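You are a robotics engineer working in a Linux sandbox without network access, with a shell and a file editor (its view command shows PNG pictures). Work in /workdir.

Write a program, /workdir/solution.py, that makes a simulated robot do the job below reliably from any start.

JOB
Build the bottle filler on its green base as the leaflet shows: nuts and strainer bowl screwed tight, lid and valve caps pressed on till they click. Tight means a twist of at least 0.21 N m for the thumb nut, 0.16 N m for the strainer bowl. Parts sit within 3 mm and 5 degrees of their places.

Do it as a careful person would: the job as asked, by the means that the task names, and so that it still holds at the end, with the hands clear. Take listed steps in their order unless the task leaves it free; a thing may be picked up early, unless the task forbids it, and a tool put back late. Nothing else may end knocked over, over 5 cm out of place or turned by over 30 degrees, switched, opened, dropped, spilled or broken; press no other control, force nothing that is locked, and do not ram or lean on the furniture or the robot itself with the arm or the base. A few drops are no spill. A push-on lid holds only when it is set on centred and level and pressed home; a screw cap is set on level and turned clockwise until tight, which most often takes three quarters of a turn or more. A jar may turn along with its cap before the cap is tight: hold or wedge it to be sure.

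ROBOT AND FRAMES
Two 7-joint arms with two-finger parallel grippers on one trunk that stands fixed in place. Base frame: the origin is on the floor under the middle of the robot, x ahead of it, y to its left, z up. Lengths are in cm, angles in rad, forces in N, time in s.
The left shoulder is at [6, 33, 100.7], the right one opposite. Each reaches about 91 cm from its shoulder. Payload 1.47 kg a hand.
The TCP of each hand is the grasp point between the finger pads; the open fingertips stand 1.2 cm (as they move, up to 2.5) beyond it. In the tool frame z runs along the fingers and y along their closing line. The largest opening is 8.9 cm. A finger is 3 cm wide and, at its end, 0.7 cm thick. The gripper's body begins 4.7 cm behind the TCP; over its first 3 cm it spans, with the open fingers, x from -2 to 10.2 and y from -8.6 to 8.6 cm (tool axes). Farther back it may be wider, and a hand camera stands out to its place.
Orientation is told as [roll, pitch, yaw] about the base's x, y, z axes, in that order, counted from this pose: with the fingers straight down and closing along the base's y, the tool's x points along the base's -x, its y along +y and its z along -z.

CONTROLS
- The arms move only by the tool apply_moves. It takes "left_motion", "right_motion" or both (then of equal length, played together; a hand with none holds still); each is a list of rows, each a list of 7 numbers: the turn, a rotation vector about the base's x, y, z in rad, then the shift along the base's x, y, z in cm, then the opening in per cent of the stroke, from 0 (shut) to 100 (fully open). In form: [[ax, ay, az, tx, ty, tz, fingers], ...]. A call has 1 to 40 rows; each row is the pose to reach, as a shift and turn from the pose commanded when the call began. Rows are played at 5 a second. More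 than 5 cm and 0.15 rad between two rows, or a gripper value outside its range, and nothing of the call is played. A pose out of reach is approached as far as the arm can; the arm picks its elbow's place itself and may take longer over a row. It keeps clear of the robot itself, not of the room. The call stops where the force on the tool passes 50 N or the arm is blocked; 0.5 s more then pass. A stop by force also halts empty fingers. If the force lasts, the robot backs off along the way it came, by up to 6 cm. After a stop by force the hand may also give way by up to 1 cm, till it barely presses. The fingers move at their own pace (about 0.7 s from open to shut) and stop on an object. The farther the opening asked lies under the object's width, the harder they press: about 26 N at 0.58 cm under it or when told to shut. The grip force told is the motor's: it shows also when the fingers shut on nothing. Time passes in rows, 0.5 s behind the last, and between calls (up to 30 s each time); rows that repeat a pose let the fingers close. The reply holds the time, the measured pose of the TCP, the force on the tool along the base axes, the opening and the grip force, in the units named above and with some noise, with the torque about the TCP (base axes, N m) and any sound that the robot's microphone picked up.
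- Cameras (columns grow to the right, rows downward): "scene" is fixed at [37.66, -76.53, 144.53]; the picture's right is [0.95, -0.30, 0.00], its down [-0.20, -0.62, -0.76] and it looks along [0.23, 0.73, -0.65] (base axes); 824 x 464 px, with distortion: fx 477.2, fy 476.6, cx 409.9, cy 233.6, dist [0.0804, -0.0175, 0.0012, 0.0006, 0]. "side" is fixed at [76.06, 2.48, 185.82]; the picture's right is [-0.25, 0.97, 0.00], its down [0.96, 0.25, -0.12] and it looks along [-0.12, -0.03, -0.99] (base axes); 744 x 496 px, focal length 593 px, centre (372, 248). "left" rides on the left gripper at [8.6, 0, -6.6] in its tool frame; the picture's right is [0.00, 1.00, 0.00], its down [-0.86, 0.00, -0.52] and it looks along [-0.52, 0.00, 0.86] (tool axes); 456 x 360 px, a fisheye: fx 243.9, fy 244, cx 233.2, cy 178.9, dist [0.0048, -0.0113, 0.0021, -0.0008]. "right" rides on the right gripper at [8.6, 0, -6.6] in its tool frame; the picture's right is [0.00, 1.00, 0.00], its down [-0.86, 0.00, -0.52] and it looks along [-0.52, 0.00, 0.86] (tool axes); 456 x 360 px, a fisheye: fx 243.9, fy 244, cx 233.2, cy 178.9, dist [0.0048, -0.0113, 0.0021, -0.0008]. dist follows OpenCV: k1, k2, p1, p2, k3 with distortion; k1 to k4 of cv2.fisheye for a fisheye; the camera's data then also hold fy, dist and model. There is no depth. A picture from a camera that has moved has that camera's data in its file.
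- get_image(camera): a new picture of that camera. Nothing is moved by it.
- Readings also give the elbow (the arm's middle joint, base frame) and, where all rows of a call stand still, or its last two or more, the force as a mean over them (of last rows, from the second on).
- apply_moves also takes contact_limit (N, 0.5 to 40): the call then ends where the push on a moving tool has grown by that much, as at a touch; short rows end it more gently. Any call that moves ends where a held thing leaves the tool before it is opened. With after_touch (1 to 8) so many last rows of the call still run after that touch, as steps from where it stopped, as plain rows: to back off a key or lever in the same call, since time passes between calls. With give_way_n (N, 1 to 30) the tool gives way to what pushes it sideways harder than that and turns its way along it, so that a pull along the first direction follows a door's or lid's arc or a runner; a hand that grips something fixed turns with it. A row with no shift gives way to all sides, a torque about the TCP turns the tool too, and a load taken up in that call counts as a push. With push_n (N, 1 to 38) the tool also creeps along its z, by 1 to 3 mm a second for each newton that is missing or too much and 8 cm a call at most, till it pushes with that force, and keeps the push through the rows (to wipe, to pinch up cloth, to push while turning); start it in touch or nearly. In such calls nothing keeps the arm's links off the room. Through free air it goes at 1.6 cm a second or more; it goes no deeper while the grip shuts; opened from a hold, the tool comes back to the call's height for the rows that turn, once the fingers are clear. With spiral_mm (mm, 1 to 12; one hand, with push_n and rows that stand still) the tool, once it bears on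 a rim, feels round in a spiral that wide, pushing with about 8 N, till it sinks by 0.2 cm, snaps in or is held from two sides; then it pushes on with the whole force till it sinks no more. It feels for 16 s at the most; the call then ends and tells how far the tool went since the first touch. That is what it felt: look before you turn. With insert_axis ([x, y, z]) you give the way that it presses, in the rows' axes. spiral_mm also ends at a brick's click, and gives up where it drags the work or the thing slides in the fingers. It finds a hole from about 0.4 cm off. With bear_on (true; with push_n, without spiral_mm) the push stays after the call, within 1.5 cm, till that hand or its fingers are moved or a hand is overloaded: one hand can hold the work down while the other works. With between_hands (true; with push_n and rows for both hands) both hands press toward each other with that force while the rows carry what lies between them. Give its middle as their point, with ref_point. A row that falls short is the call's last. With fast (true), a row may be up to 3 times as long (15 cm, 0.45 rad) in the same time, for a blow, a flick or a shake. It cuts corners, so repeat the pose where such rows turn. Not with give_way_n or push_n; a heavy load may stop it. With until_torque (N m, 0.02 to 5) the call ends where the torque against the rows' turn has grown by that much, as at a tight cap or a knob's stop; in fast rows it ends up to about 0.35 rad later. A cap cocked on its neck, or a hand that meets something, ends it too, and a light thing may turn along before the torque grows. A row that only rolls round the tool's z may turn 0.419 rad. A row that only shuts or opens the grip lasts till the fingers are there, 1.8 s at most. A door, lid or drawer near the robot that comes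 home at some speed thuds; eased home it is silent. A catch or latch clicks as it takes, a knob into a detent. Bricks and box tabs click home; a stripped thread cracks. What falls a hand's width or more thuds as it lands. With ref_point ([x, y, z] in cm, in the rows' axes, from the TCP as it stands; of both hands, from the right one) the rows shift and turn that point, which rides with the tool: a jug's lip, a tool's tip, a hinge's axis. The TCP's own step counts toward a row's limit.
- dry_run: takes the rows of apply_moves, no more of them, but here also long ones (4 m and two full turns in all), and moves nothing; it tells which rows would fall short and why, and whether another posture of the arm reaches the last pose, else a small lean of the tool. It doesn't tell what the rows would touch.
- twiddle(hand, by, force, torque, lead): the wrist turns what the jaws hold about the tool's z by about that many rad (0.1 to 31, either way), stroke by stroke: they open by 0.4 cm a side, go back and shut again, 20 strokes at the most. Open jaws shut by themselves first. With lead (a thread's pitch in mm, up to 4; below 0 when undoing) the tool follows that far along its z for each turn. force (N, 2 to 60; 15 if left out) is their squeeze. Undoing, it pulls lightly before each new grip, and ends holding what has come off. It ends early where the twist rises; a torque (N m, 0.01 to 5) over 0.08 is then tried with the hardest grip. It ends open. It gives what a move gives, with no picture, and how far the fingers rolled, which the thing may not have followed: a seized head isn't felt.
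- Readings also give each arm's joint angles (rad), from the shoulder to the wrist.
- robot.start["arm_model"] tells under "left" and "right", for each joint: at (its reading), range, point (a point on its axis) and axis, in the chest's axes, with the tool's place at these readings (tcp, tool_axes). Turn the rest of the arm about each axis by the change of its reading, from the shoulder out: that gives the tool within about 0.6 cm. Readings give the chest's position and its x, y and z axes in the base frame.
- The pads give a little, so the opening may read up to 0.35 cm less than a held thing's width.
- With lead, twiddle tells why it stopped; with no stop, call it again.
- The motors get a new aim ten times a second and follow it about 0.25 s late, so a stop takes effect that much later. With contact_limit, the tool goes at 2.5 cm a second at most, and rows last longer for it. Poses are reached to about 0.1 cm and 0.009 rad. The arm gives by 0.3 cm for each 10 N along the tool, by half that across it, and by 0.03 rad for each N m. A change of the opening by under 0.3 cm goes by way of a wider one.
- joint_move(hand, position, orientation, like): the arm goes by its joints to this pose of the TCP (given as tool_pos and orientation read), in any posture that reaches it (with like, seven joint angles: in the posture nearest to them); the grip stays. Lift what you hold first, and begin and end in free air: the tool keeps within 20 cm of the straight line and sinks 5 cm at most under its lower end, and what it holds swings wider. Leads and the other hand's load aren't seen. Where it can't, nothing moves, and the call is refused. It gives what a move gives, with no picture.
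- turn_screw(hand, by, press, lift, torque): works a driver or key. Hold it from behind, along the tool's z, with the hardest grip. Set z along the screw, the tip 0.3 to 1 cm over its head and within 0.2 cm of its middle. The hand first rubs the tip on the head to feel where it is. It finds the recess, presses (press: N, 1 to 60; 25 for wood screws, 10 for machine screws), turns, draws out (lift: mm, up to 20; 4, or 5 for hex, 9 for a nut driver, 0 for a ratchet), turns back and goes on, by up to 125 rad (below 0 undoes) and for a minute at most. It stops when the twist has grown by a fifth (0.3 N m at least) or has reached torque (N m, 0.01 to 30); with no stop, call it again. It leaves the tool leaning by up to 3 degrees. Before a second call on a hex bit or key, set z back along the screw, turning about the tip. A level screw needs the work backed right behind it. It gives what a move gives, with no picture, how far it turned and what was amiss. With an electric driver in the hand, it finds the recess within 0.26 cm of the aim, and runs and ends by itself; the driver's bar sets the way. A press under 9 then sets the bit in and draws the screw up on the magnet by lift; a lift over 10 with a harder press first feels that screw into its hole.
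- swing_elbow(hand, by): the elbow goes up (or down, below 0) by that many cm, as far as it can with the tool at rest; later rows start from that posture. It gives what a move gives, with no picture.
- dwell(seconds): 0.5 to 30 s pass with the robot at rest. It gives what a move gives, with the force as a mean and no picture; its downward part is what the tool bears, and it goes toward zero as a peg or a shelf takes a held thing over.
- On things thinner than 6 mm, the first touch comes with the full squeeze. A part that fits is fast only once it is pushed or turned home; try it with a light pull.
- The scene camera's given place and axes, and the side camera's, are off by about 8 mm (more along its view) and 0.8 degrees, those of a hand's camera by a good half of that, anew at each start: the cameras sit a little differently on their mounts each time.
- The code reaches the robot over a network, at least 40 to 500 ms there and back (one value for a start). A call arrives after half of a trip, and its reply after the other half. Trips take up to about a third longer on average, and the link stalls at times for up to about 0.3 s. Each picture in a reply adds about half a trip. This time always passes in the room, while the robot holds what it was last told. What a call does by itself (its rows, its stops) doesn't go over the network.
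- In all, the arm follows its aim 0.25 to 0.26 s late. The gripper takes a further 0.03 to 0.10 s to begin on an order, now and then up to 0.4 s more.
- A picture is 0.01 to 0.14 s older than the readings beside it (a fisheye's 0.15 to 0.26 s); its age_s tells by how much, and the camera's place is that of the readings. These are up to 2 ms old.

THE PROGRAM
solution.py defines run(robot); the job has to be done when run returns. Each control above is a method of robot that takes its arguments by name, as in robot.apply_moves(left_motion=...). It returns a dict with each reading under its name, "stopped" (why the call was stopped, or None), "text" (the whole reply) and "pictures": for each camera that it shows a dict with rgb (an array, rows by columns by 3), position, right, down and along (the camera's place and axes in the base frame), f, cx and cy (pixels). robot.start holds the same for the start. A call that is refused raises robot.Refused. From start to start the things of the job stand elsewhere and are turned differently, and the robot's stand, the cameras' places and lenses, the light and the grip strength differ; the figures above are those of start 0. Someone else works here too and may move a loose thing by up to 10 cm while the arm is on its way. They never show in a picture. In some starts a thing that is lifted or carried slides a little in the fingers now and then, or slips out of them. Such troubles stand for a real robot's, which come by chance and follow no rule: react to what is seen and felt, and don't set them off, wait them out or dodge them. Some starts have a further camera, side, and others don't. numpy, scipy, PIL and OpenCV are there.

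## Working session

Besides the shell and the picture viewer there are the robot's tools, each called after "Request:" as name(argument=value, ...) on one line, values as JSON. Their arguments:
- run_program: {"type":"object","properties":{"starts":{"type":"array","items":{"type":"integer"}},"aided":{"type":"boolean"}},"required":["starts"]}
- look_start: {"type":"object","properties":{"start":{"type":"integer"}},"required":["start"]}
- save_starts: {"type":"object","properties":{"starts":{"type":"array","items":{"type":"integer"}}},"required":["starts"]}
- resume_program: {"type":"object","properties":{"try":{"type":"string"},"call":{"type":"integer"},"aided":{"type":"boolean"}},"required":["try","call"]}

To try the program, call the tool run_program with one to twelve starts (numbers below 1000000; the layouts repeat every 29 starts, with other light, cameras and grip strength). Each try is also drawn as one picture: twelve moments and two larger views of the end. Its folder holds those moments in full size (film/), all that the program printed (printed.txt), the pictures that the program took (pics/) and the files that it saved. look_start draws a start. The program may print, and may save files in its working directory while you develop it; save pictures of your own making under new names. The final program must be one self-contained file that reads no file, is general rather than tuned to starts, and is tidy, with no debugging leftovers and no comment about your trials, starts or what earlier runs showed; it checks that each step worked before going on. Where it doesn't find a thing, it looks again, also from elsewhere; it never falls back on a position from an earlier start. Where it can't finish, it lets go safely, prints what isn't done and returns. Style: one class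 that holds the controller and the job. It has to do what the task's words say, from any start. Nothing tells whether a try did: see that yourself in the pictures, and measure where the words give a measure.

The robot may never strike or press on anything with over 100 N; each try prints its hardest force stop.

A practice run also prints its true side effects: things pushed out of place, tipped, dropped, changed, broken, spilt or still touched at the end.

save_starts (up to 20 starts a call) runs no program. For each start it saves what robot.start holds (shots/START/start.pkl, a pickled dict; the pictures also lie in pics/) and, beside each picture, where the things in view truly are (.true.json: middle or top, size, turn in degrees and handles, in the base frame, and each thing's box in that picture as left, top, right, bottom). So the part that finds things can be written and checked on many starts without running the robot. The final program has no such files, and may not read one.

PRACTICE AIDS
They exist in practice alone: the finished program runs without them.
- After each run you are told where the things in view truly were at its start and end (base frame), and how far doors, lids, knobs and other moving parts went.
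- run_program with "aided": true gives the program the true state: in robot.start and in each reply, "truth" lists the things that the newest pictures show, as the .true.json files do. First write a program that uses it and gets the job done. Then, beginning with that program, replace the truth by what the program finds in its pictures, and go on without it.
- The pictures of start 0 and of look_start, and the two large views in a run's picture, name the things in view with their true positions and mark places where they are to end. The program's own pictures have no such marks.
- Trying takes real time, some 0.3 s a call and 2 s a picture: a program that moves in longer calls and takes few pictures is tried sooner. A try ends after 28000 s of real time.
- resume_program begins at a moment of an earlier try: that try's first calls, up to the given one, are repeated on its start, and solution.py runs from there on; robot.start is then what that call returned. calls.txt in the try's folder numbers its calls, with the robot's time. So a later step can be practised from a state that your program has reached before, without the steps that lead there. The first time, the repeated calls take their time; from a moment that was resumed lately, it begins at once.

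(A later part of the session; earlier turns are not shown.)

```bash
cd /workdir; cat src/a_head.py
```

```text
"""Builds the bottle filler on its green base, in the order of the leaflet.

The hand cameras are calibrated on the base. Parts are found by their colour and
measured by fitting their edges: on the bench, in the fingers and once in place.
Lengths are in cm; yaw, tilt and lean are in degrees.
"""
import re
from functools import lru_cache, partial
from itertools import chain, product
from types import SimpleNamespace as Record

import cv2
import numpy as np
from scipy.ndimage import gaussian_filter1d
from scipy.optimize import least_squares
from scipy.spatial.transform import Rotation
from scipy.special import ndtr

HANDS = ("left", "right")
UP = np.array([0.0, 0.0, 1.0])
FINGERS_DOWN = np.diag([-1.0, 1.0, -1.0])
FLIPS = ((1, 1, 1), (1, -1, -1), (-1, -1, 1), (-1, 1, -1))
WRIST = (0.0, 0.0, -24.7)
STROKE = 8.9
SPREAD = 1.0
FRONT = 50.5
LANES = (57.5, 60.0, 62.5)
BESIDE = [(x, 0) for x in (-6.5, -8, -9, -10, -11, -12.5)] + [(x, y * side) for side in (1, -1) for x, y in (
    (-9, 5), (-10.5, 5), (0, 8), (0, 11), (-3, 11), (0, 16), (-5, 16), (-5, 21), (-5, 27))]
WALL = 60.0
TRIALS = [(0.25 * x, 0.2 * y, 0) for x, y in ((0, 0), (1, 0), (-1, 0), (0, 1), (0, -1), (2, 0), (-2, 0),
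                                              (1, 1), (-1, -1), (1, -1), (-1, 1))]
SHOULDERS = {"left": (6.0, 33.0, 0.0), "right": (6.0, -33.0, 0.0)}


def other_hand(hand):
    return HANDS[1 - HANDS.index(hand)]


def frame(position=(0, 0, 0), turn=(0, 0, 0)):
    """A pose from a position and turns about x, y and z."""
    pose = np.eye(4)
    pose[:3, :3] = Rotation.from_euler("xyz", turn, degrees=True).as_matrix()
    pose[:3, 3] = position
    return pose


def tool_frame(position, yaw, tilt=0.0, roll=0.0):
    """A hand's pose. With a tilt above 0 the fingers point toward the camera's side."""
    pose = frame(position, (roll, tilt, yaw))
    pose[:3, :3] = pose[:3, :3] @ FINGERS_DOWN
    return pose


def tool_angles(pose):
    roll, tilt, yaw = Rotation.from_matrix(pose[:3, :3] @ FINGERS_DOWN).as_euler("xyz", degrees=True)
    return np.array([yaw % 360, tilt, roll])


def nudge(step):
    """A pose from a shift and a rotation vector."""
    pose = np.eye(4)
    pose[:3, :3] = Rotation.from_rotvec(np.array(step[3:6], float)).as_matrix()
    pose[:3, 3] = step[:3]
    return pose


def shifted(pose, by):
    pose = pose.copy()
    pose[:3, 3] += by
    return pose


def place(pose, points):
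    points = np.asarray(points)
    return (points.reshape(-1, 3) @ pose[:3, :3].T + pose[:3, 3]).reshape(points.shape)


def inverse(pose):
    return np.linalg.inv(pose)


def toward(heading):
    return frame(turn=(0, 0, heading))[:3, 0]


def yaw_of(pose):
    return np.degrees(np.arctan2(pose[1, 0], pose[0, 0]))


def lean_of(pose):
    return np.degrees(np.arccos(np.clip(pose[2, 2], -1, 1)))


def box(hx, hy, z0, z1, x=0.0, y=0.0):
    """A solid: middle, half sizes and whether it is round."""
    return x, y, (z0 + z1) / 2, hx, hy, (z1 - z0) / 2, False


def drum(radius, z0, z1, x=0.0, y=0.0):
    return x, y, (z0 + z1) / 2, radius, radius, (z1 - z0) / 2, True


def line(start, end, spacing=0.4):
    """Points along an edge, each with the edge's direction."""
    start, end = np.array(start, float), np.array(end, float)
    length = np.linalg.norm(end - start)
    count = max(2, int(length / spacing))
    points = start + (end - start) * ((np.arange(count) + 1) / (count + 1))[:, None]
    return np.hstack([points, np.tile((end - start) / length, (count, 1))])


def ring(radius, z, x=0.0, y=0.0, spacing=0.22):
    angle = np.linspace(0, 2 * np.pi, max(8, int(2 * np.pi * radius / spacing)), endpoint=False)
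    cos, sin, zero = np.cos(angle), np.sin(angle), 0 * angle
    return np.column_stack([x + radius * cos, y + radius * sin, z + zero, -sin, cos, zero])


def oblong(hx, hy, z, x=0.0, y=0.0, spacing=0.4):
    corners = [(x + a * hx, y + b * hy, z) for a, b in ((1, 1), (-1, 1), (-1, -1), (1, -1))]
    return np.vstack([line(corners[i - 1], corners[i], spacing) for i in range(4)])


def outline(solid, z, grow=0.0, spacing=1.0):
    x, y, _, hx, hy, _, is_round = solid
    if is_round:
        return ring(hx + grow, z, x, y, spacing)[:, :3]
    corners = [(x + a * (hx + grow), y + b * (hy + grow), z) for a in (-1, 1) for b in (-1, 1)]
    return np.vstack([corners, oblong(hx + grow, hy + grow, z, x, y, spacing)[:, :3]])


def skin(solid, spacing=1.2, grow=0.0):
    """Points on a solid's surface."""
    x, y, z, _, _, hz, _ = solid
    hz = max(hz + grow, 0.0)
    levels = np.linspace(z - hz, z + hz, 2 + int(2 * hz / spacing))
    return np.vstack([outline(solid, level, grow, spacing) for level in levels] + [[x, y, z - hz], [x, y, z + hz]])


@lru_cache(maxsize=None)
def hull(solid):
    return np.vstack([outline(solid, solid[2] + side * solid[5], 0.1, 2.0) for side in (-1, 1)])


def distance(solids, points):
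    """How far each point lies outside the nearest solid; below 0 inside."""
    offset = np.abs(points[..., None, :] - solids[:, :3])
    radius = solids[:, 3] * solids[:, 6]
    ex, ey = offset[..., 0] - solids[:, 3] + radius, offset[..., 1] - solids[:, 4] + radius
    flat = np.hypot(np.maximum(ex, 0), np.maximum(ey, 0)) + np.minimum(np.maximum(ex, ey), 0) - radius
    high = offset[..., 2] - solids[:, 5]
    return (np.hypot(np.maximum(flat, 0), np.maximum(high, 0)) + np.minimum(np.maximum(flat, high), 0)).min(-1)


def gap_to(other, sort, pose):
    """How far a thing of this sort, at this pose, is from the other thing."""
    return distance(other.kind.solids, place(inverse(other.pose) @ pose, sort.skin)).min()


def blocked(solids, eye, points, grow):
    """The share of the way from each point to the eye that lies behind a solid; 0 where the way is free."""
    ray = (eye - points)[:, None] + 1e-9
    start = points[:, None] - solids[:, :3]
    half = solids[:, 3:6] + grow
    first, second = (-half - start) / ray, (half - start) / ray
    enter, leave = np.minimum(first, second).max(-1), np.maximum(first, second).min(-1)
    a = (ray[..., :2] ** 2).sum(-1)
    b = (ray[..., :2] * start[..., :2]).sum(-1)
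    root = np.sqrt(np.maximum(b * b - a * ((start[..., :2] ** 2).sum(-1) - half[:, 0] ** 2), 0))
    is_round = solids[:, 6] > 0
    enter = np.where(is_round, np.maximum(enter, (-b - root) / a), enter)
    leave = np.where(is_round, np.minimum(leave, (-b + root) / a), leave)
    return np.where((leave > np.maximum(enter, 0)) & (enter < 1), leave, 0).max(1)


def shell(solids):
    """Points spread evenly over the outside of some solids, each with its outward direction."""
    solids = np.array(solids, float)
    low, high = (solids[:, :3] - solids[:, 3:6]).min(0), (solids[:, :3] + solids[:, 3:6]).max(0)
    points = np.random.default_rng(0).uniform(low - 0.1, high + 0.1, (20000, 3))
    points = points[np.abs(distance(solids, points) - 0.05) < 0.05]
    slopes = distance(solids, points[:, None] + 0.01 * np.eye(3)) - distance(solids, points)[:, None]
    return np.hstack([points, slopes / 0.01])


def fingertip(opening):
    """How far the fingertips stand beyond the TCP: the fingers swing on links."""
    return np.sqrt(5.5 ** 2 - (opening / 2 - 0.9) ** 2) - 3.0


def hand_solids(opening):
    """The fingers, body and camera of a hand, in its tool frame."""
    tip, inner = fingertip(opening), opening / 2
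    solids = []
    for side in (-1, 1):
        solids += [box(1.55, 0.37, tip - 4.0, tip, y=side * (inner + 0.37)),
                   box(1.0, 0.35, tip - 4.0, tip - 1.1, y=side * (inner + 1.0)),
                   box(1.5, 0.95, tip - 7.0, tip - 4.0, y=side * (inner + 1.0)),
                   box(0.9, 0.8, tip - 7.0, tip - 4.6, y=side * (inner + 2.5)),
                   box(0.8, 0.8, tip - 8.0, tip - 5.8, y=side * (inner + 3.9))]
    return solids + [box(2.7, 5.2, -9.0, -4.7, x=0.3), box(3.6, 5.0, -15.0, -9.0), drum(4.4, -28.0, -15.0),
                     box(1.3, 2.0, -12.0, -8.3, x=-4.3), box(1.9, 1.7, -10.0, -6.3, x=9.3)]


@lru_cache(maxsize=None)
def hand_shape(opening):
    solids = hand_solids(opening)
    return np.array(solids, float), np.vstack([skin(solid, 0.6 if solid[4] < 0.5 else 2.0) for solid in solids])


def between(start, end, pace, turn=0.13):
    """Evenly spaced tool poses up to end. The yaw never passes 0, where the wrist has its stop."""
    angles = tool_angles(start), tool_angles(end)
    shift = end[:3, 3] - start[:3, 3]
    count = int(max(np.linalg.norm(shift) / pace, np.radians(np.abs(angles[1] - angles[0]).sum()) / turn)) + 1
    return [tool_frame(start[:3, 3] + share * shift, *(angles[0] + share * (angles[1] - angles[0])))
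            for share in np.arange(1, count + 1) / count]


def step_to(start, end):
    """The rotation vector and the shift, along the base's axes, from one pose to another."""
    return np.r_[Rotation.from_matrix(end[:3, :3] @ start[:3, :3].T).as_rotvec(), end[:3, 3] - start[:3, 3]]


def stepped(pose, step):
    return shifted(frame(pose[:3, 3]) @ nudge([0, 0, 0, *step[:3]]) @ frame(-pose[:3, 3]) @ pose, step[3:])


def top_grasp(width, low, tilt):
    """A tool pose whose pads, shut to this width, span the z axis with their low corner at the given height."""
    pose, tip = tool_frame((0, 0, 0), 0, tilt), fingertip(width)
    across, *corners = place(pose, [(-0.8 * np.clip(tilt / 30, -1, 1), 0, tip), (-1.5, 0, tip), (1.5, 0, tip)])
    return shifted(pose, (-across[0], 0, low - min(corner[2] for corner in corners)))


def pad_points(pose, width):
    """Points midway between the pads of a hand that is shut to this width."""
    return place(pose, np.mgrid[-1.5:1.55:0.1, 0:1, -2.5:0.05:0.1].reshape(3, -1).T + UP * fingertip(width))


def side_grasp(width, low, tilt, height, past):
    """A tool pose whose pads reach only so far past the z axis: about this height on it, but not below low."""
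    pose, side = tool_frame((0, 0, 0), 0, tilt), -np.sign(tilt)
    pad = pad_points(pose, width)
    beyond = side * pad[:, 0] - (side * pad[:, 0]).max() + past
    level = max(height - pad[beyond > 0, 2].mean(), low - pad[:, 2].min())
    return shifted(pose, (side * beyond[0] - pad[0, 0], 0, level))


def purchase(solid, grasp):
    """How far the pads reach to both sides of the line along which they touch a solid."""
    x, _, z = pad_points(grasp, 2 * solid[3]).T
    x = x[np.abs(z - solid[2]) < solid[5]]
    return min(x.max(initial=0.0), -x.min(initial=0.0))


def grasps_from_above(solid, low, is_final):
    """Priced grasps on a standing solid. If it is only moved about, it may be taken off its middle or higher up."""
    _, _, middle, radius, length, half, is_round = solid
    found = [(top_grasp(2 * radius, low, tilt), (tilt / 16) ** 2) for tilt in range(0, 61, 5)]
    shifts = [(by, 0, 0) for by in [0.8, -0.8] + [share * length for share in (0.55, -0.55) if length > 5]]
    if low < PLATE < middle + half - 0.6:
        shifts.append((0, 0, PLATE + 0.2 - low))
    return found + [(shifted(grasp, by), price + 3 + by[2]) for by in shifts for grasp, price in found[::2]
                    if not is_final and purchase(solid, shifted(grasp, by if is_round else by * UP)) > 0.2]


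def grasps_from_aside(solid, low, leans, deepest):
    """Priced grasps on a solid that is taken and let go at these leans."""
    _, _, middle, radius, _, half, _ = solid
    found = [(side_grasp(2 * radius, low, side * tilt, middle + off, past),
              (((tilt - leans) / 35) ** 2).sum() + abs(off) / 1.5)
             for tilt in (30, 45, 57, 64, 70, 80, 90, 100, 110, 116, 123, 135, 150) for side in (1, -1)
             for off in {side * max(0.0, half - 1.4) for side in (-1, 0, 1)} for past in (deepest, 0.4)]
    found = [(grasp, price, purchase(solid, grasp)) for grasp, price in found]
    return [(grasp, price + 10 * max(0.0, 0.7 - hold)) for grasp, price, hold in found if hold > 0.2]


def grasps_by_the_ends(sort):
    """Priced grasps along the axis of a short drum."""
    grasp = top_grasp(sort.height, max(-0.5, sort.width / 2 - 2.3), 0)
    return [(frame(sort.middle, (side, 0, 0)) @ shifted(grasp, (by, 0, 0)), 8 + 3 * abs(by))
            for side in (90, -90) for by in (0, 0.8, -0.8)]


def way_out(tool):
    """The steepest direction in which open fingers come off what they stand round."""
    out = UP - tool[2, 1] * tool[:3, 1]
    return out / np.linalg.norm(out)


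def kind(name, colour, solids, edges, walls=(), patch=None, turns=(0,), leans=(0,), hold_above=None):
    """A sort of thing, with its origin under its middle and its length along y.

    edges and walls (radius, from, to) are what a camera sees of it; patch is the solid that shows its
    colour; turns are the yaws at which it looks the same (None: all) and leans those at which it can
    be let go. A part is built in with the fingers on its first solid, not lower than hold_above.
    """
    patch = patch or solids[0]
    spacing, slack = max(0.8, max(patch[3:6]) / 6), max(0.2, patch[3] / 12, patch[4] / 40)
    points = np.vstack([skin(solid, 1.5 * spacing) for solid in solids])
    halo = np.array([outline(patch, patch[2] + side * patch[5], slack + 0.5, spacing) for side in (-1, 1)])
    return Record(name=name, colour=colour, solids=np.array(solids, float), edges=np.vstack(edges), walls=walls,
                  skin=points, middle=(points.max(0) + points.min(0)) / 2, half=np.ptp(points, axis=0) / 2,
                  height=points[:, 2].max(), shell=shell(solids), core=skin(patch, spacing, -slack), halo=halo,
                  turns=turns, leans=leans, width=hold_above and 2 * solids[0][3], hold_above=hold_above)


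def resting(sort, lean):
    """The pose of a thing that rests at this lean on the plane z = 0."""
    pose = frame(turn=(0, lean, 0))
    if sort is LEAFLET:
        return shifted(pose, 0.6 * UP)
    return shifted(pose, (-place(pose, sort.core)[:, 0].mean(), 0, -place(pose, sort.skin)[:, 2].min()))


def new_thing(sort, pose, sunk=0.0):
    """sunk is how deep it stands in its holder; trace, its edges as the camera saw them when it was gripped;
    missed, once it isn't where it was last seen, says near what point and in which seats to look for it."""
    return Record(kind=sort, pose=pose, sunk=sunk, missed=None, built=sort.width is None, trace=None)


def new_seat(pose, depth=0.0, slack=0.5, drop=0.0, tray=False, snaps=False, screw=None):
    """Where a thing is to be let go. depth is how far it goes in, slack how high it may stop and still be in,
    and drop how far it sinks from there by itself. In a tray, one end may catch on the rim. screw holds the
    torque, the pitch and the length of a thread. A seat without depth is a spot on the bench."""
    return Record(pose=pose, depth=depth, slack=slack, drop=drop, tray=tray, snaps=snaps, screw=screw)


SOCKETS = (13.5, -13.5)
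STATIONS = (-9.0, -3.5, 2.0)
INLET = 7.75
PLATE = 1.0

BASE = kind("base", "green",
            [box(4.5, 17, 0, PLATE), box(3.4, 8.45, PLATE, 1.55, y=-3.5)]
            + [box(1.8, 1.8, PLATE, 4.2, y=y) for y in SOCKETS],
            [oblong(4.47, 16.97, 0.88, spacing=0.6), oblong(0.83, 2.83, PLATE, -2.18, 8.4, 0.3),
             oblong(3.37, 8.46, 1.48, y=-3.5, spacing=0.8), oblong(3.04, 8.03, 1.41, y=-3.5, spacing=0.8)]
            + [oblong(half, half, z, y=y) for y in SOCKETS for half, z in ((1.79, 4.07), (1.39, 4.17))]
            + [ring(0.33, PLATE, x, y) for x in (-3.51, 3.51) for y in (-16.09, 16.09)])
LEAFLET = kind("leaflet", "paper", [box(14.9, 20.8, -0.4, 0, x=14.9)], [oblong(14.9, 20.8, 0, x=14.9, spacing=0.8)],
               leans=(-60,))
RACK = kind("rack", "brown", [box(2.0, 7.4, 0, 7.0), box(2.0, 4.9, 0, 3.8, y=12.3)],
            [oblong(2.0, 7.4, 7.0), oblong(2.0, 4.9, 3.8, y=12.3)] + [ring(1.27, 8.3, y=y) for y in (-4.8, 0, 4.8)])
PAN = kind("drip pan", "orange", [box(2.8, 7.8, 0, 1.8)],
           [oblong(2.8, 7.83, 1.65), oblong(2.52, 7.52, 1.7, spacing=0.6)], turns=(0, 180), hold_above=0.85)
NEST = kind("bottle nest", "dark", [box(2.4, 7.4, 0, 2.8)],
            [oblong(2.39, 7.38, 2.72), oblong(2.39, 7.38, 0.03)]
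            + [ring(1.7, 2.8, y=y, spacing=0.35) for y in (-5.5, 0, 5.5)], turns=(0, 180), hold_above=1.7)
BOTTLE = kind("bottle", "pale", [drum(1.5, 0, 5.4), drum(1.15, 5.4, 6.6), drum(0.92, 6.6, 8.2)],
              [ring(1.44, 0.15), ring(1.49, 3.05), ring(1.5, 5.1), ring(0.9, 8.2)],
              walls=[(1.5, 0.4, 5.2), (0.92, 7.0, 8.1)], turns=None, leans=(0, 90), hold_above=3.0)
COLUMN = kind("column", "steel", [box(1.25, 1.25, 0, 13), drum(0.4, 13, 17)],
              [oblong(1.23, 1.23, 12.95, spacing=0.25), ring(0.36, 16.9)]
              + [line((x, y, 0), (x, y, 13), 0.6) for x in (-1.23, 1.23) for y in (-1.23, 1.23)],
              walls=[(0.4, 13.2, 16.8)], turns=(0, 90, 180, 270), leans=(0, 90), hold_above=10.6)
MANIFOLD = kind("manifold", "white", [box(1.8, 15.5, 0, 2.55), drum(0.85, 2.55, 3.8, y=INLET)],
                [oblong(1.82, 15.52, 2.52, spacing=0.6), ring(0.56, 3.75, y=INLET), ring(0.85, 3.7, y=INLET)]
                + [ring(0.55, 2.55, y=y) for y in SOCKETS] + [ring(1.02, 2.55, y=y) for y in STATIONS],
                patch=box(1.8, 15.5, 2.3, 2.55), leans=(0, 90, 180, 270), hold_above=0.35)
NUT = kind("thumb nut", "dark", [drum(1.52, 0.62, 1.7), drum(0.92, 0, 0.62)],
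           [ring(1.48, 1.58), ring(0.36, 1.66), ring(1.52, 0.66), ring(0.92, 0.02), ring(0.46, 0.02)],
           walls=[(1.52, 0.7, 1.5)], turns=None, leans=(0, 90, 180), hold_above=0.3)
BOWL = kind("strainer bowl", "pale", [drum(2.6, 1.4, 5.9), drum(1.9, 0, 1.4)],
            [ring(2.6, 5.85), ring(2.38, 5.9), ring(2.52, 1.42), ring(1.9, 0.05)], walls=[(2.6, 1.8, 5.7)],
            turns=None, leans=(0, 90, 180), hold_above=2.4)
STRAINER = kind("strainer", "orange", [drum(2.2, 0, 3.8)],
                [ring(2.17, 3.72), ring(1.87, 3.78), ring(2.2, 3.15), ring(2.18, 0.57), ring(1.97, 0)],
                walls=[(2.15, 0.4, 3.4)], patch=drum(2.2, 3.5, 3.8), turns=None, leans=(0, 90, 180),
                hold_above=2.7)
LID = kind("lid", "blue", [drum(2.87, 0, 1.3), drum(0.6, 1.3, 3.6)],
           [ring(2.85, 1.22), ring(2.87, 0.03), ring(0.31, 3.6), ring(0.75, 1.3)],
           walls=[(2.87, 0.1, 1.1), (0.56, 1.6, 3.4)], turns=None, leans=(0, 50, 90, 136), hold_above=0.25)
SPOUT = kind("spout", "brass", [drum(1.3, 6.0, 7.4), drum(0.5, 7.4, 8.6), drum(0.9, 3.2, 6.0), drum(0.4, 0, 3.2)],
             [ring(1.26, 7.33), ring(0.47, 8.45), ring(1.3, 6.05)], walls=[(1.3, 6.1, 7.2), (0.5, 7.5, 8.4)],
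             turns=None, leans=(0, 81.5), hold_above=6.25)
CAP = kind("valve cap", "red", [drum(1.48, 0.6, 2.0), drum(1.1, 0, 0.6)],
           [ring(1.46, 1.8), ring(1.46, 0.65), ring(1.05, 0.02), ring(0.52, 0.02)], walls=[(1.47, 0.7, 1.7)],
           turns=None, leans=(0, 90, 180), hold_above=0.5)

LOOSE = [(PAN, 1), (NEST, 1), (MANIFOLD, 1), (BOWL, 1), (LID, 1), (STRAINER, 1), (BOTTLE, 3), (NUT, 2), (CAP, 3)]
RACK_SLOTS = [(COLUMN, (0, y, 0.6), 3.2) for y in (9.8, 15.0)] + [(SPOUT, (0, y, 1.0), 6.0) for y in (-4.8, 0, 4.8)]
```

```bash
cd /workdir; cat src/c_move.py
```

```text
    # ---------------------------------------------------------------- reach and clearance

    def spare_reach(self, hand, pose):
        """How much farther from the shoulder the arm could hold this pose."""
        wrist = place(pose, WRIST) - self.shoulder[hand]
        along = wrist @ pose[:3, 2]
        return 64.9 - np.hypot(along, np.sqrt(wrist @ wrist - along ** 2) - 7.6)

    def wrist_room(self, hand, pose):
        """How far the wrist is, in rad, from its stop and from lying straight, where it would flip over."""
        wrist = place(pose, WRIST) - self.shoulder[hand]
        out = wrist * (1, 1, 0)
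        out -= (out @ pose[:3, 2]) * pose[:3, 2]
        wrist -= 7.6 * out / np.linalg.norm(out)
        span = np.linalg.norm(wrist)
        dip = np.arccos(min(1.0, (span ** 2 + 347) / (70.2 * span))) + 0.22 - np.arcsin(wrist[2] / span)
        tool = frame(turn=np.degrees([0, dip, np.arctan2(wrist[1], wrist[0])])).T @ pose
        return min(0.3 * abs(tool[1, 2]) - tool[2, 2], 2.95 - abs(np.arctan2(tool[0, 1], tool[0, 0])))

    def within_reach(self, hand, pose, spare):
        inward = (self.shoulder[hand] - pose[:3, 3]) * (1, 1, 0)
        inward /= np.linalg.norm(inward)
        for _ in range(4):
            lack = spare - self.spare_reach(hand, pose)
            if lack <= 0:
                break
            pose = shifted(pose, inward * lack)
        return pose

    @staticmethod
    def bounds(things):
        """The middles and the half sizes of upright boxes round the things, as columns."""
        poses = np.array([thing.pose for thing in things]).reshape(-1, 4, 4)
        sizes = np.array([(thing.kind.middle, thing.kind.half) for thing in things]).reshape(-1, 2, 3, 1)
        return poses[:, :3, :3] @ sizes[:, 0] + poses[:, :3, 3:], np.abs(poses[:, :3, :3]) @ sizes[:, 1]

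    def gaps(self, pose, solids, points, skip=None, within=3.0, among=None):
        """The distances from a body at this pose to the bench and its wall, and to each thing near it."""
        points, back = pose[:3, :3] @ points.T + pose[:3, 3:], inverse(pose)
        low, high = points.min(1), points.max(1)
        gaps = [min(low[2] - self.bench, WALL - high[1])]
        things = [thing for thing in among or self.things if thing is not skip]
        middles, halves = self.bounds(things)
        halves += within
        overlaps = ((middles + halves)[..., 0] > low) & ((middles - halves)[..., 0] < high)
        for index in np.flatnonzero(overlaps.all(1)):
            thing, near = things[index], (np.abs(points - middles[index]) < halves[index]).all(0)
            if near.any():
                local = (points[:, near].T - thing.pose[:3, 3]) @ thing.pose[:3, :3]
                gap = distance(thing.kind.solids, local).min()
                if gap < within:
                    gap = min(gap, distance(solids, place(back @ thing.pose, thing.kind.skin)).min())
                gaps.append(gap)
        return np.array(gaps)

    def clearance(self, hand, pose, load=None):
        """How near the hand, and its load, would come to anything at this pose. A load may shift in the
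        fingers, so it needs more room than the hand."""
        if load is None:
            return self.gaps(pose, *hand_shape(self.opening[hand])).min()
        thing = load.thing
        gap = self.gaps(pose, *hand_shape(round(load.width, 1)), thing).min()
        return min(max(gap, 3 * gap - 2), self.gaps(pose @ load.grip, thing.kind.solids, thing.kind.skin, thing).min())

    # ---------------------------------------------------------------- moving

    def call(self, control, **arguments):
        """Calls the robot and keeps track of what the hand holds."""
        reply = self.reading = getattr(self.robot, control)(**arguments)
        self.snapped |= bool(re.search(r"heard:.*(snap|click)", reply["text"]))
        if self.held:
            hand, thing = self.held.hand, self.held.thing
            thing.pose = self.measured(hand) @ self.held.grip
            if "left the tool" in reply["text"] or reply[hand + "_grip_width"] < self.held.width - 0.5:
                self.lose_held()
        return reply

    def lose_held(self):
        """Gives up a thing that has slipped out. Until it is found, the hand keeps off the spot where it fell."""
        held, thing, self.held = self.held, self.held.thing, None
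        print("The", thing.kind.name, "slipped out of the fingers.")
        self.note("slipped", thing)
        thing.missed = Record(near=thing.pose[:2, 3], seats=[held.origin, held.seat])
        thing.pose, thing.trace = shifted(thing.pose, UP * (self.bench - thing.pose[2, 3])), None
        self.lose_aim(held.hand)
        self.grip(held.hand, held.width + SPREAD)
        self.rise(held.hand, 3.0 + thing.kind.height - thing.kind.hold_above)

    @staticmethod
    def miss(thing):
        thing.missed = Record(near=thing.pose[:2, 3], seats=[new_seat(thing.pose, thing.sunk)])

    def lose_aim(self, hand):
        self.aim[hand], self.samples[hand] = self.measured(hand), 1

    def mind_elbow(self, hand, poses):
        """The left elbow may swing out toward the wall as the hand moves and turns. Lifts it back if need be,
        and says how many of these rows may be played before it has to be read again."""
        def room():
            return max(2.5, WALL - 11 - self.reading["left_elbow"][1])

        if hand == "right":
            return len(poses)
        path = [self.aim[hand]] + poses
        shifts = np.diff([place(pose, WRIST) for pose in path], axis=0)
        turns = np.linalg.norm([step_to(a, b)[:3] for a, b in zip(path, poses)], axis=1)
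        swings = np.maximum(0, 0.6 * shifts[:, 1] + 0.3 * np.linalg.norm(shifts, axis=1) + 3 * turns).cumsum()
        if room() < min(7.0, swings[-1]):
            self.note("elbow", self.reading["left_elbow"], self.measured(hand))
            self.call("swing_elbow", hand=hand, by=10)
            self.note("elbow", self.reading["left_elbow"], self.measured(hand), self.reading["left_joint angles"])
        return max(1, np.count_nonzero(swings <= room()))

    def play(self, hand, poses, **options):
        """Plays the poses as rows. Says whether they were played to their end with nothing lost."""
        held = self.held
        while poses:
            count = self.mind_elbow(hand, poses[:22])
            if held is not self.held:
                return False
            part, poses = poses[:count], poses[count:]
            rows = [[*step_to(self.aim[hand], pose).tolist(), 100 * self.opening[hand] / STROKE] for pose in part]
            reply = self.call("apply_moves", **{hand + "_motion": rows}, **options)
            if reply["stopped"] or "out of reach" in reply["text"] or held is not self.held:
                self.lose_aim(hand)
                return False
            self.aim[hand] = part[-1]
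        return True

    def settle(self, hand, pose):
        """Comes to rest at a pose nearby, and learns from the reading what pose is really commanded."""
        if not self.play(hand, between(self.aim[hand], pose, 1.0) + [pose]):
            return False
        self.samples[hand] = min(self.samples[hand] + 1, 5)
        self.aim[hand] = stepped(pose, step_to(pose, self.measured(hand)) / self.samples[hand])
        return True

    def grip(self, hand, opening):
        self.opening[hand] = round(float(np.clip(opening, 0, STROKE)), 2)
        self.play(hand, [self.aim[hand]] * 2)

    def lower(self, hand, pose, force, pace=0.4):
        """Goes straight to the pose until it meets something. Says whether the way was free."""
        return self.play(hand, between(self.aim[hand], pose, pace) + [pose], contact_limit=force)

    def rise(self, hand, by):
        """Goes straight up, or with an empty hand along its fingers' way out. Where the arm is too short for
        that, an empty hand leans; else it stops lower."""
        start = self.aim[hand]
        yaw, tilt, roll = tool_angles(start)
        out, leans = (UP, [0]) if self.held else (way_out(start), range(0, 22, 3))
        goals = [tool_frame(start[:3, 3] + out * by, yaw, tilt + lean, roll) for lean in leans]
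        goals += [shifted(start, out * less) for less in np.arange(by, 0, -0.2)]
        goal = next((goal for goal in goals if self.spare_reach(hand, goal) > 0.3), start)
        return self.play(hand, between(start, goal, 1.2) + [goal])

    def drop_risk(self, thing, points):
        """A measure of the harm if the thing fell from these points: the higher, the farther it bounces,
        most of all off other things; and it is lost past the bench's edge or behind the base."""
        middles, halves = self.bounds([other for other in self.things if other is not thing])
        over = (np.abs(points[..., None, :2] - middles[:, :2, 0]) < halves[:, :2, 0] + 1.5).all(-1).any(-1)
        x, y, z = np.moveaxis(points, -1, 0)
        bounce = 1 + 0.28 * (z - self.bench)
        past_edge, behind = ndtr((FRONT + 1 - x) / bounce), ndtr((x - FRONT - 24) / bounce) * (y < 20)
        return (0.015 + 0.08 * over) * bounce + past_edge + 0.5 * behind

    def ways(self, hand, start, goal, spare, load):
        """Ways to the goal, as lists of corners, the cheapest first. A load is carried low for as long as it
        can be, and is raised beside its goal."""
        def corner(pose, at, level):
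            return self.within_reach(hand, shifted(pose, np.append(at, level) - pose[:3, 3]), spare)

        here, there, ways = start[:2, 3], goal[:2, 3], [[]]
        for level in np.arange(min(start[2, 3], goal[2, 3]), self.bench + 44, 3.0):
            ends = (start, here, max(level, start[2, 3])), (goal, there, max(level, goal[2, 3]))
            over = [corner(*end) for end in ends]
            ways += [over[:1], over[1:], over]
            for aside in ((-6, 0), (-11, 0), (-20, 0), (6, 0), (0, 7), (0, -7)):
                near = [corner(pose, at + aside, z) for pose, at, z in ends]
                ways += [[over[0], near[0], over[1]], [over[0], near[1], over[1]], [over[0], *near, over[1]],
                         [near[0], over[1]], near]
        for aside in BESIDE if load else ():
            beside = there + aside
            tops = [(corner(goal, beside, z), corner(goal, there, z)) for z in goal[2, 3] + np.array([0, 2, 4, 7])]
            for z in start[2, 3] + np.array([0, 1.6, 3.5, 6, 9]):
                low, lanes = corner(start, here, z), [corner(start, (x, here[1]), z) for x in LANES]
                for foot in (corner(pose, beside, z) for pose in (start, goal)):
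                    bends = lanes + [corner(foot, (x, foot[1, 3]), z) for x in LANES]
                    leads = [[low]] + [[low, bend] for bend in bends]
                    ways += [[*lead, foot, *top] for lead in leads for top in tops]
        ways = [[start, *way, goal] for way in ways]
        corners = np.array([way + [goal] * (7 - len(way)) for way in ways])[..., :3, 3]
        legs = np.diff(corners, axis=1)
        lengths = np.linalg.norm(legs, axis=2)
        if load:
            first = corners[:, :-1] + place(start @ load.grip, load.thing.kind.middle) - start[:3, 3]
            risks = [self.drop_risk(load.thing, first + share * legs) for share in np.arange(0.05, 1, 0.1)]
            lengths *= 1 + 20 * np.mean(risks, 0)
        costs = (lengths + 0.5 * (lengths > 0)).sum(1) + corners[..., 2].max(1) + 1000 * (corners[:, 1:, 0].min(1) < 38)
        return [ways[index] for index in np.argsort(costs)]

    def route(self, hand, start, goal, load, any_way=False):
        """The poses along the best way, or just any way, that is clear and within reach, or None."""
        spare = min(2.0, self.spare_reach(hand, start), self.spare_reach(hand, goal))
        room = min(0.2, self.wrist_room(hand, start), self.wrist_room(hand, goal)) - 0.05
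        ends = [(pose[:3, 3], self.clearance(hand, pose, load)) for pose in (start, goal)]
        known = {}

        def is_clear(pose, margin):
            needed = min([margin] + [gap - 0.25 + 0.25 * np.linalg.norm(pose[:3, 3] - at) for at, gap in ends])
            return self.wrist_room(hand, pose) > room and self.clearance(hand, pose, load) > needed

        def leg_is_clear(a, b, margin):
            key = a.tobytes(), b.tobytes(), margin
            if key not in known:
                poses = [a] if a is b else between(a, b, min(1.5, 1.5 * margin), 0.07)
                known[key] = all(is_clear(self.within_reach(hand, poses[index], spare), margin)
                                 for index in self.random.permutation(len(poses)))
            return known[key]

        ways = self.ways(hand, start, goal, spare, None if any_way else load)
        margins = (2.7, 2.0, 1.0, 0.6) if load else (2.0, 1.0, 0.6)
        if any_way:
            ways, margins = [ways[index] for index in self.random.permutation(len(ways))], margins[-1:]
        for margin in margins:
            for way in ways:
                if all(leg_is_clear(a, b, margin) for a, b in chain(zip(way, way), zip(way, way[1:]))):
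                    path = [start]
                    for a, b in zip(way, way[1:]):
                        if np.abs(a - b).max() > 1e-6:
                            for pose in between(a, b, 3.0 if load else 4.4):
                                path += between(path[-1], self.within_reach(hand, pose, spare), 4.8, 0.148)
                            path.append(path[-1])
                    return path[1:]
        return None

    def travel(self, hand, goal):
        """Takes the empty hand to the goal, rising first if it is hemmed in. Says whether it got there."""
        path = self.route(hand, self.aim[hand], goal, None)
        if path is None and self.clearance(hand, self.aim[hand]) < 2 and self.rise(hand, 3.0):
            path = self.route(hand, self.aim[hand], goal, None)
        return path is not None and self.play(hand, path) and self.settle(hand, goal)

    def rest_pose(self, hand):
        return tool_frame(self.shoulder[hand] * (1, 1.4, 0) + (51, 0, self.bench + 30), 180)

    def is_twisted(self, hand, limit):
        """Whether the wrist has flipped over, or the elbow has wandered so far from its place on top of the arm."""
        _, _, swivel, _, roll, bend, _ = self.reading[hand + "_joint angles"]
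        return abs(swivel) > limit or abs(roll) > 2 or bend < 0

    def straighten(self, hand):
        """Goes to the rest pose by the joints, which brings the elbow back on top."""
        self.call("joint_move", hand=hand, position=self.rest_pose(hand)[:3, 3].tolist(),
                  orientation=[0, 0, np.pi], like=[0, 0.2, 0, 1.7, 0, 1.7, 0])
        self.lose_aim(hand)

    def park(self, hand):
        goal = self.rest_pose(hand)
        if np.linalg.norm(goal[:3, 3] - self.aim[hand][:3, 3]) < 3:
            return
        there = self.travel(hand, goal)
        if not there:
            self.rise(hand, 3.0)
            self.travel(hand, self.within_reach(hand, tool_frame([*self.aim[hand][:2, 3], goal[2, 3]], 180), 6.0))
            if self.clearance(hand, shifted(self.aim[hand], -6 * UP)) < 2:
                raise RuntimeError(f"the {hand} hand can't get clear")
        if not there or self.is_twisted(hand, 0.4):
            self.straighten(hand)

    def take_over(self, hand, opening):
        """Clears the bench for one hand, and makes that hand ready."""
        self.park(other_hand(hand))
        if self.is_twisted(hand, 0.8):
            self.park(hand)
        self.opening[hand] = round(opening, 2)

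    # ---------------------------------------------------------------- looking about

    def look_at(self, hand, target, yaw=180, away=34.0, slant=26, high=0.08, taken=()):
        """A picture of a point from the clear and reachable place that is nearest to a yaw and a tilt, and
        unlike those of the pictures taken; or None."""
        self.take_over(hand, STROKE)
        options = [(turn, tilt) for turn in range(90, 271, 30) for tilt in (15, 25, 35, 45, 55)]
        for turn, tilt in sorted(options, key=lambda option: abs(option[0] - yaw) + 2 * abs(option[1] - slant)):
            pose = tool_frame((0, 0, 0), turn, tilt)
            eye = pose @ self.mount[hand]
            pose = shifted(pose, target - place(eye, (0, -high * away, away)))
            is_new = all(np.linalg.norm(step_to(view.told, pose)[:3]) > 0.3 for view in taken)
            at_ease = self.spare_reach(hand, pose) > 2 and self.wrist_room(hand, pose) > 0.22
            if is_new and at_ease and self.clearance(hand, pose) > 2.5 and self.travel(hand, pose):
                return self.look(hand)
        return None

    def look_round(self, target, away):
        """Pictures of a point from above and, at a slant, from three sides."""
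        hand, views = "left" if target[1] > 0 else "right", []
        for yaw, slant, high in ((180, 25, 0.08), (90, 55, 0.25), (180, 55, 0.25), (270, 55, 0.25)):
            views += filter(None, [self.look_at(hand, target, yaw, away, slant, high, views)])
        return views

    def sweep(self, yaw):
        """Pictures that cover the bench."""
        views = []
        for hand, side, targets in (("left", 1, ((62, 34), (77, 28), (78, 4), (60, 2))),
                                    ("right", -1, ((62, -40), (66, -22), (78, -6)))):
            views += [self.look_at(hand, np.array([x, y, self.bench]), 180 + side * (yaw - 180)) for x, y in targets]
        return [view for view in views if view]

    def search(self, views, wanted):
        """Finds things in the views, and sweeps the bench from other sides for those that don't show."""
        for yaw in (None, 120, 240, 180):
            if yaw:
                views[:] = self.sweep(yaw)
            lacking = [sort.name for sort, count in wanted if not self.find(views, sort, count)]
            if not lacking:
                return
        raise RuntimeError("can't find the " + ", ".join(lacking))

    def fill_rack(self):
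        rack = self.all_of(RACK)[0]
        self.things += [new_thing(sort, rack.pose @ frame(at), sunk) for sort, at, sunk in RACK_SLOTS]

    def close_views(self, higher):
        """Pictures of the base from near by, with both hands and from all sides."""
        views = []
        for hand, side in (("right", -1), ("left", 1)):
            self.take_over(hand, STROKE)
            for x, y, z, yaw, tilt in ((0, 11, 16, -90, 30), (0, 7, 13, -10, 25), (-4.5, 7, 14, 60, 0),
                                       (-6.5, 5, 16, 120, -20)):
                at = place(self.base.pose, (x - higher, side * y, z + higher))
                if self.travel(hand, tool_frame(at, 180 + side * yaw, tilt)):
                    views.append(self.look(hand))
        return views

    def survey(self):
        """Calibrates the cameras and finds everything on the bench."""
        for hand in HANDS:
            self.straighten(hand)
        views, close = self.sweep(180), []
        self.search(views, [(BASE, 1), (RACK, 1)])
        self.base = self.all_of(BASE)[0]
        self.fill_rack()
        for higher in (0, 2, 4):
            close += self.close_views(higher)
            before, calibrated = self.arm_error, self.calibrate(views + close)
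            for hand in HANDS:
                self.aim[hand] = shifted(self.aim[hand], self.arm_error[hand] - before[hand])
            if calibrated:
                break
        else:
            raise RuntimeError("can't calibrate the cameras")
        self.things = [self.base]
        self.search(views, [(LEAFLET, 1), (RACK, 1)])
        self.fill_rack()
        self.search(views, LOOSE)

    def take_stock(self, view):
        """Marks the loose things near by that this view doesn't show where they were."""
        for thing in self.things:
            if not thing.built and not thing.missed and np.linalg.norm(step_to(self.eye(view), thing.pose)[3:]) < 40:
                share = self.colour_share(view, thing, thing.pose)
                if share is not None and share < 0.2 and self.confirm([view], thing) is None:
                    self.note("missed", thing, share)
                    self.miss(thing)

    def confirm(self, views, thing, by_edges_alone=0.68):
        """The fit of a thing near where it is thought to be, if edges and colour bear it out."""
        result = self.fit_shifted(views, thing)
        shares = [self.colour_share(view, thing, result.pose) for view in views]
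        share = max((share for share in shares if share is not None), default=0.0)
        self.note("confirm", thing, result, share)
        return result if result.agree > (0.52 if share > 0.35 else by_edges_alone) else None

    def find_in_seats(self, views, thing):
        """The fits of a missed thing in those holders where it may be and where the views show it."""
        found = []
        for seat in thing.missed.seats:
            sunken = new_thing(thing.kind, shifted(seat.pose, -seat.drop * UP), seat.depth + seat.drop)
            result = self.confirm(views, sunken, 1.0) if seat.depth else None
            if result and np.linalg.norm(result.pose[:2, 3] - seat.pose[:2, 3]) < 1.2:
                found.append(Record(pose=result.pose, sunk=sunken.sunk, worth=result.agree + 0.15,
                                    sure=result.agree > 0.7))
        return found

    def look_near(self, thing, at, away):
        """Looks for a missed thing round a point. Gives its likeliest pose, if any, and says if that is sure."""
        views = self.look_round(np.clip(at, (FRONT + 5, -WALL, self.bench + 2), (FRONT + 30, WALL, np.inf)), away)
        for view in views:
            self.take_stock(view)
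        self.note("CASE", thing, len(views))
        self.checkpoint()
        return self.best_find(views, thing, at) if views else None

    def best_find(self, views, thing, at):
        found = self.find_in_seats(views, thing)
        if not any(find.sure for find in found):
            found += self.find_anyhow(views, thing)
        for find in found:
            find.middle = place(find.pose, thing.kind.middle)
            find.sure &= np.linalg.norm(find.middle - at) < 9
        return max(found, key=lambda find: find.worth, default=None)

    def places_to_look(self, thing):
        """Where a missed thing may be: on top of what stood under it, on the bench there, or farther and farther off."""
        near, level = thing.missed.near, self.bench + thing.kind.height / 3
        middles, halves = self.bounds([other for other in self.things if not other.missed])
        under = (np.abs(near - middles[:, :2, 0]) < halves[:, :2, 0] + 0.5).all(1)
        top = (middles + halves)[under, 2].max(initial=level)
        others = sorted(((x, y) for x in (59, 79) for y in (-40, -14, 12, 36)), key=lambda at: np.linalg.norm(at - near))
        return np.array([(*near, top)] * int(top > level + 6) + [(*at, level) for at in [near] + others])

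    def look_for(self, thing):
        """Looks for a missed thing. What shows only faintly, or at the edge of the pictures, is looked at again."""
        for at in self.places_to_look(thing):
            found = self.look_near(thing, at, 27.0)
            for away in (22.0, 31.0):
                if found and not found.sure:
                    before, thing.pose = found, found.pose
                    found = self.look_near(thing, found.middle, away)
                    if found and np.linalg.norm((found.middle - before.middle)[:2]) < 0.7:
                        found.sure = True
            if found and found.sure:
                thing.pose, thing.sunk, thing.missed = found.pose, found.sunk, None
                return
        raise RuntimeError("can't find the " + thing.kind.name)

    def find_missed(self):
        while any(thing.missed for thing in self.things):
            thing = next(thing for thing in self.things if thing.missed)
            self.look_for(thing)
            self.note("found", thing)
```

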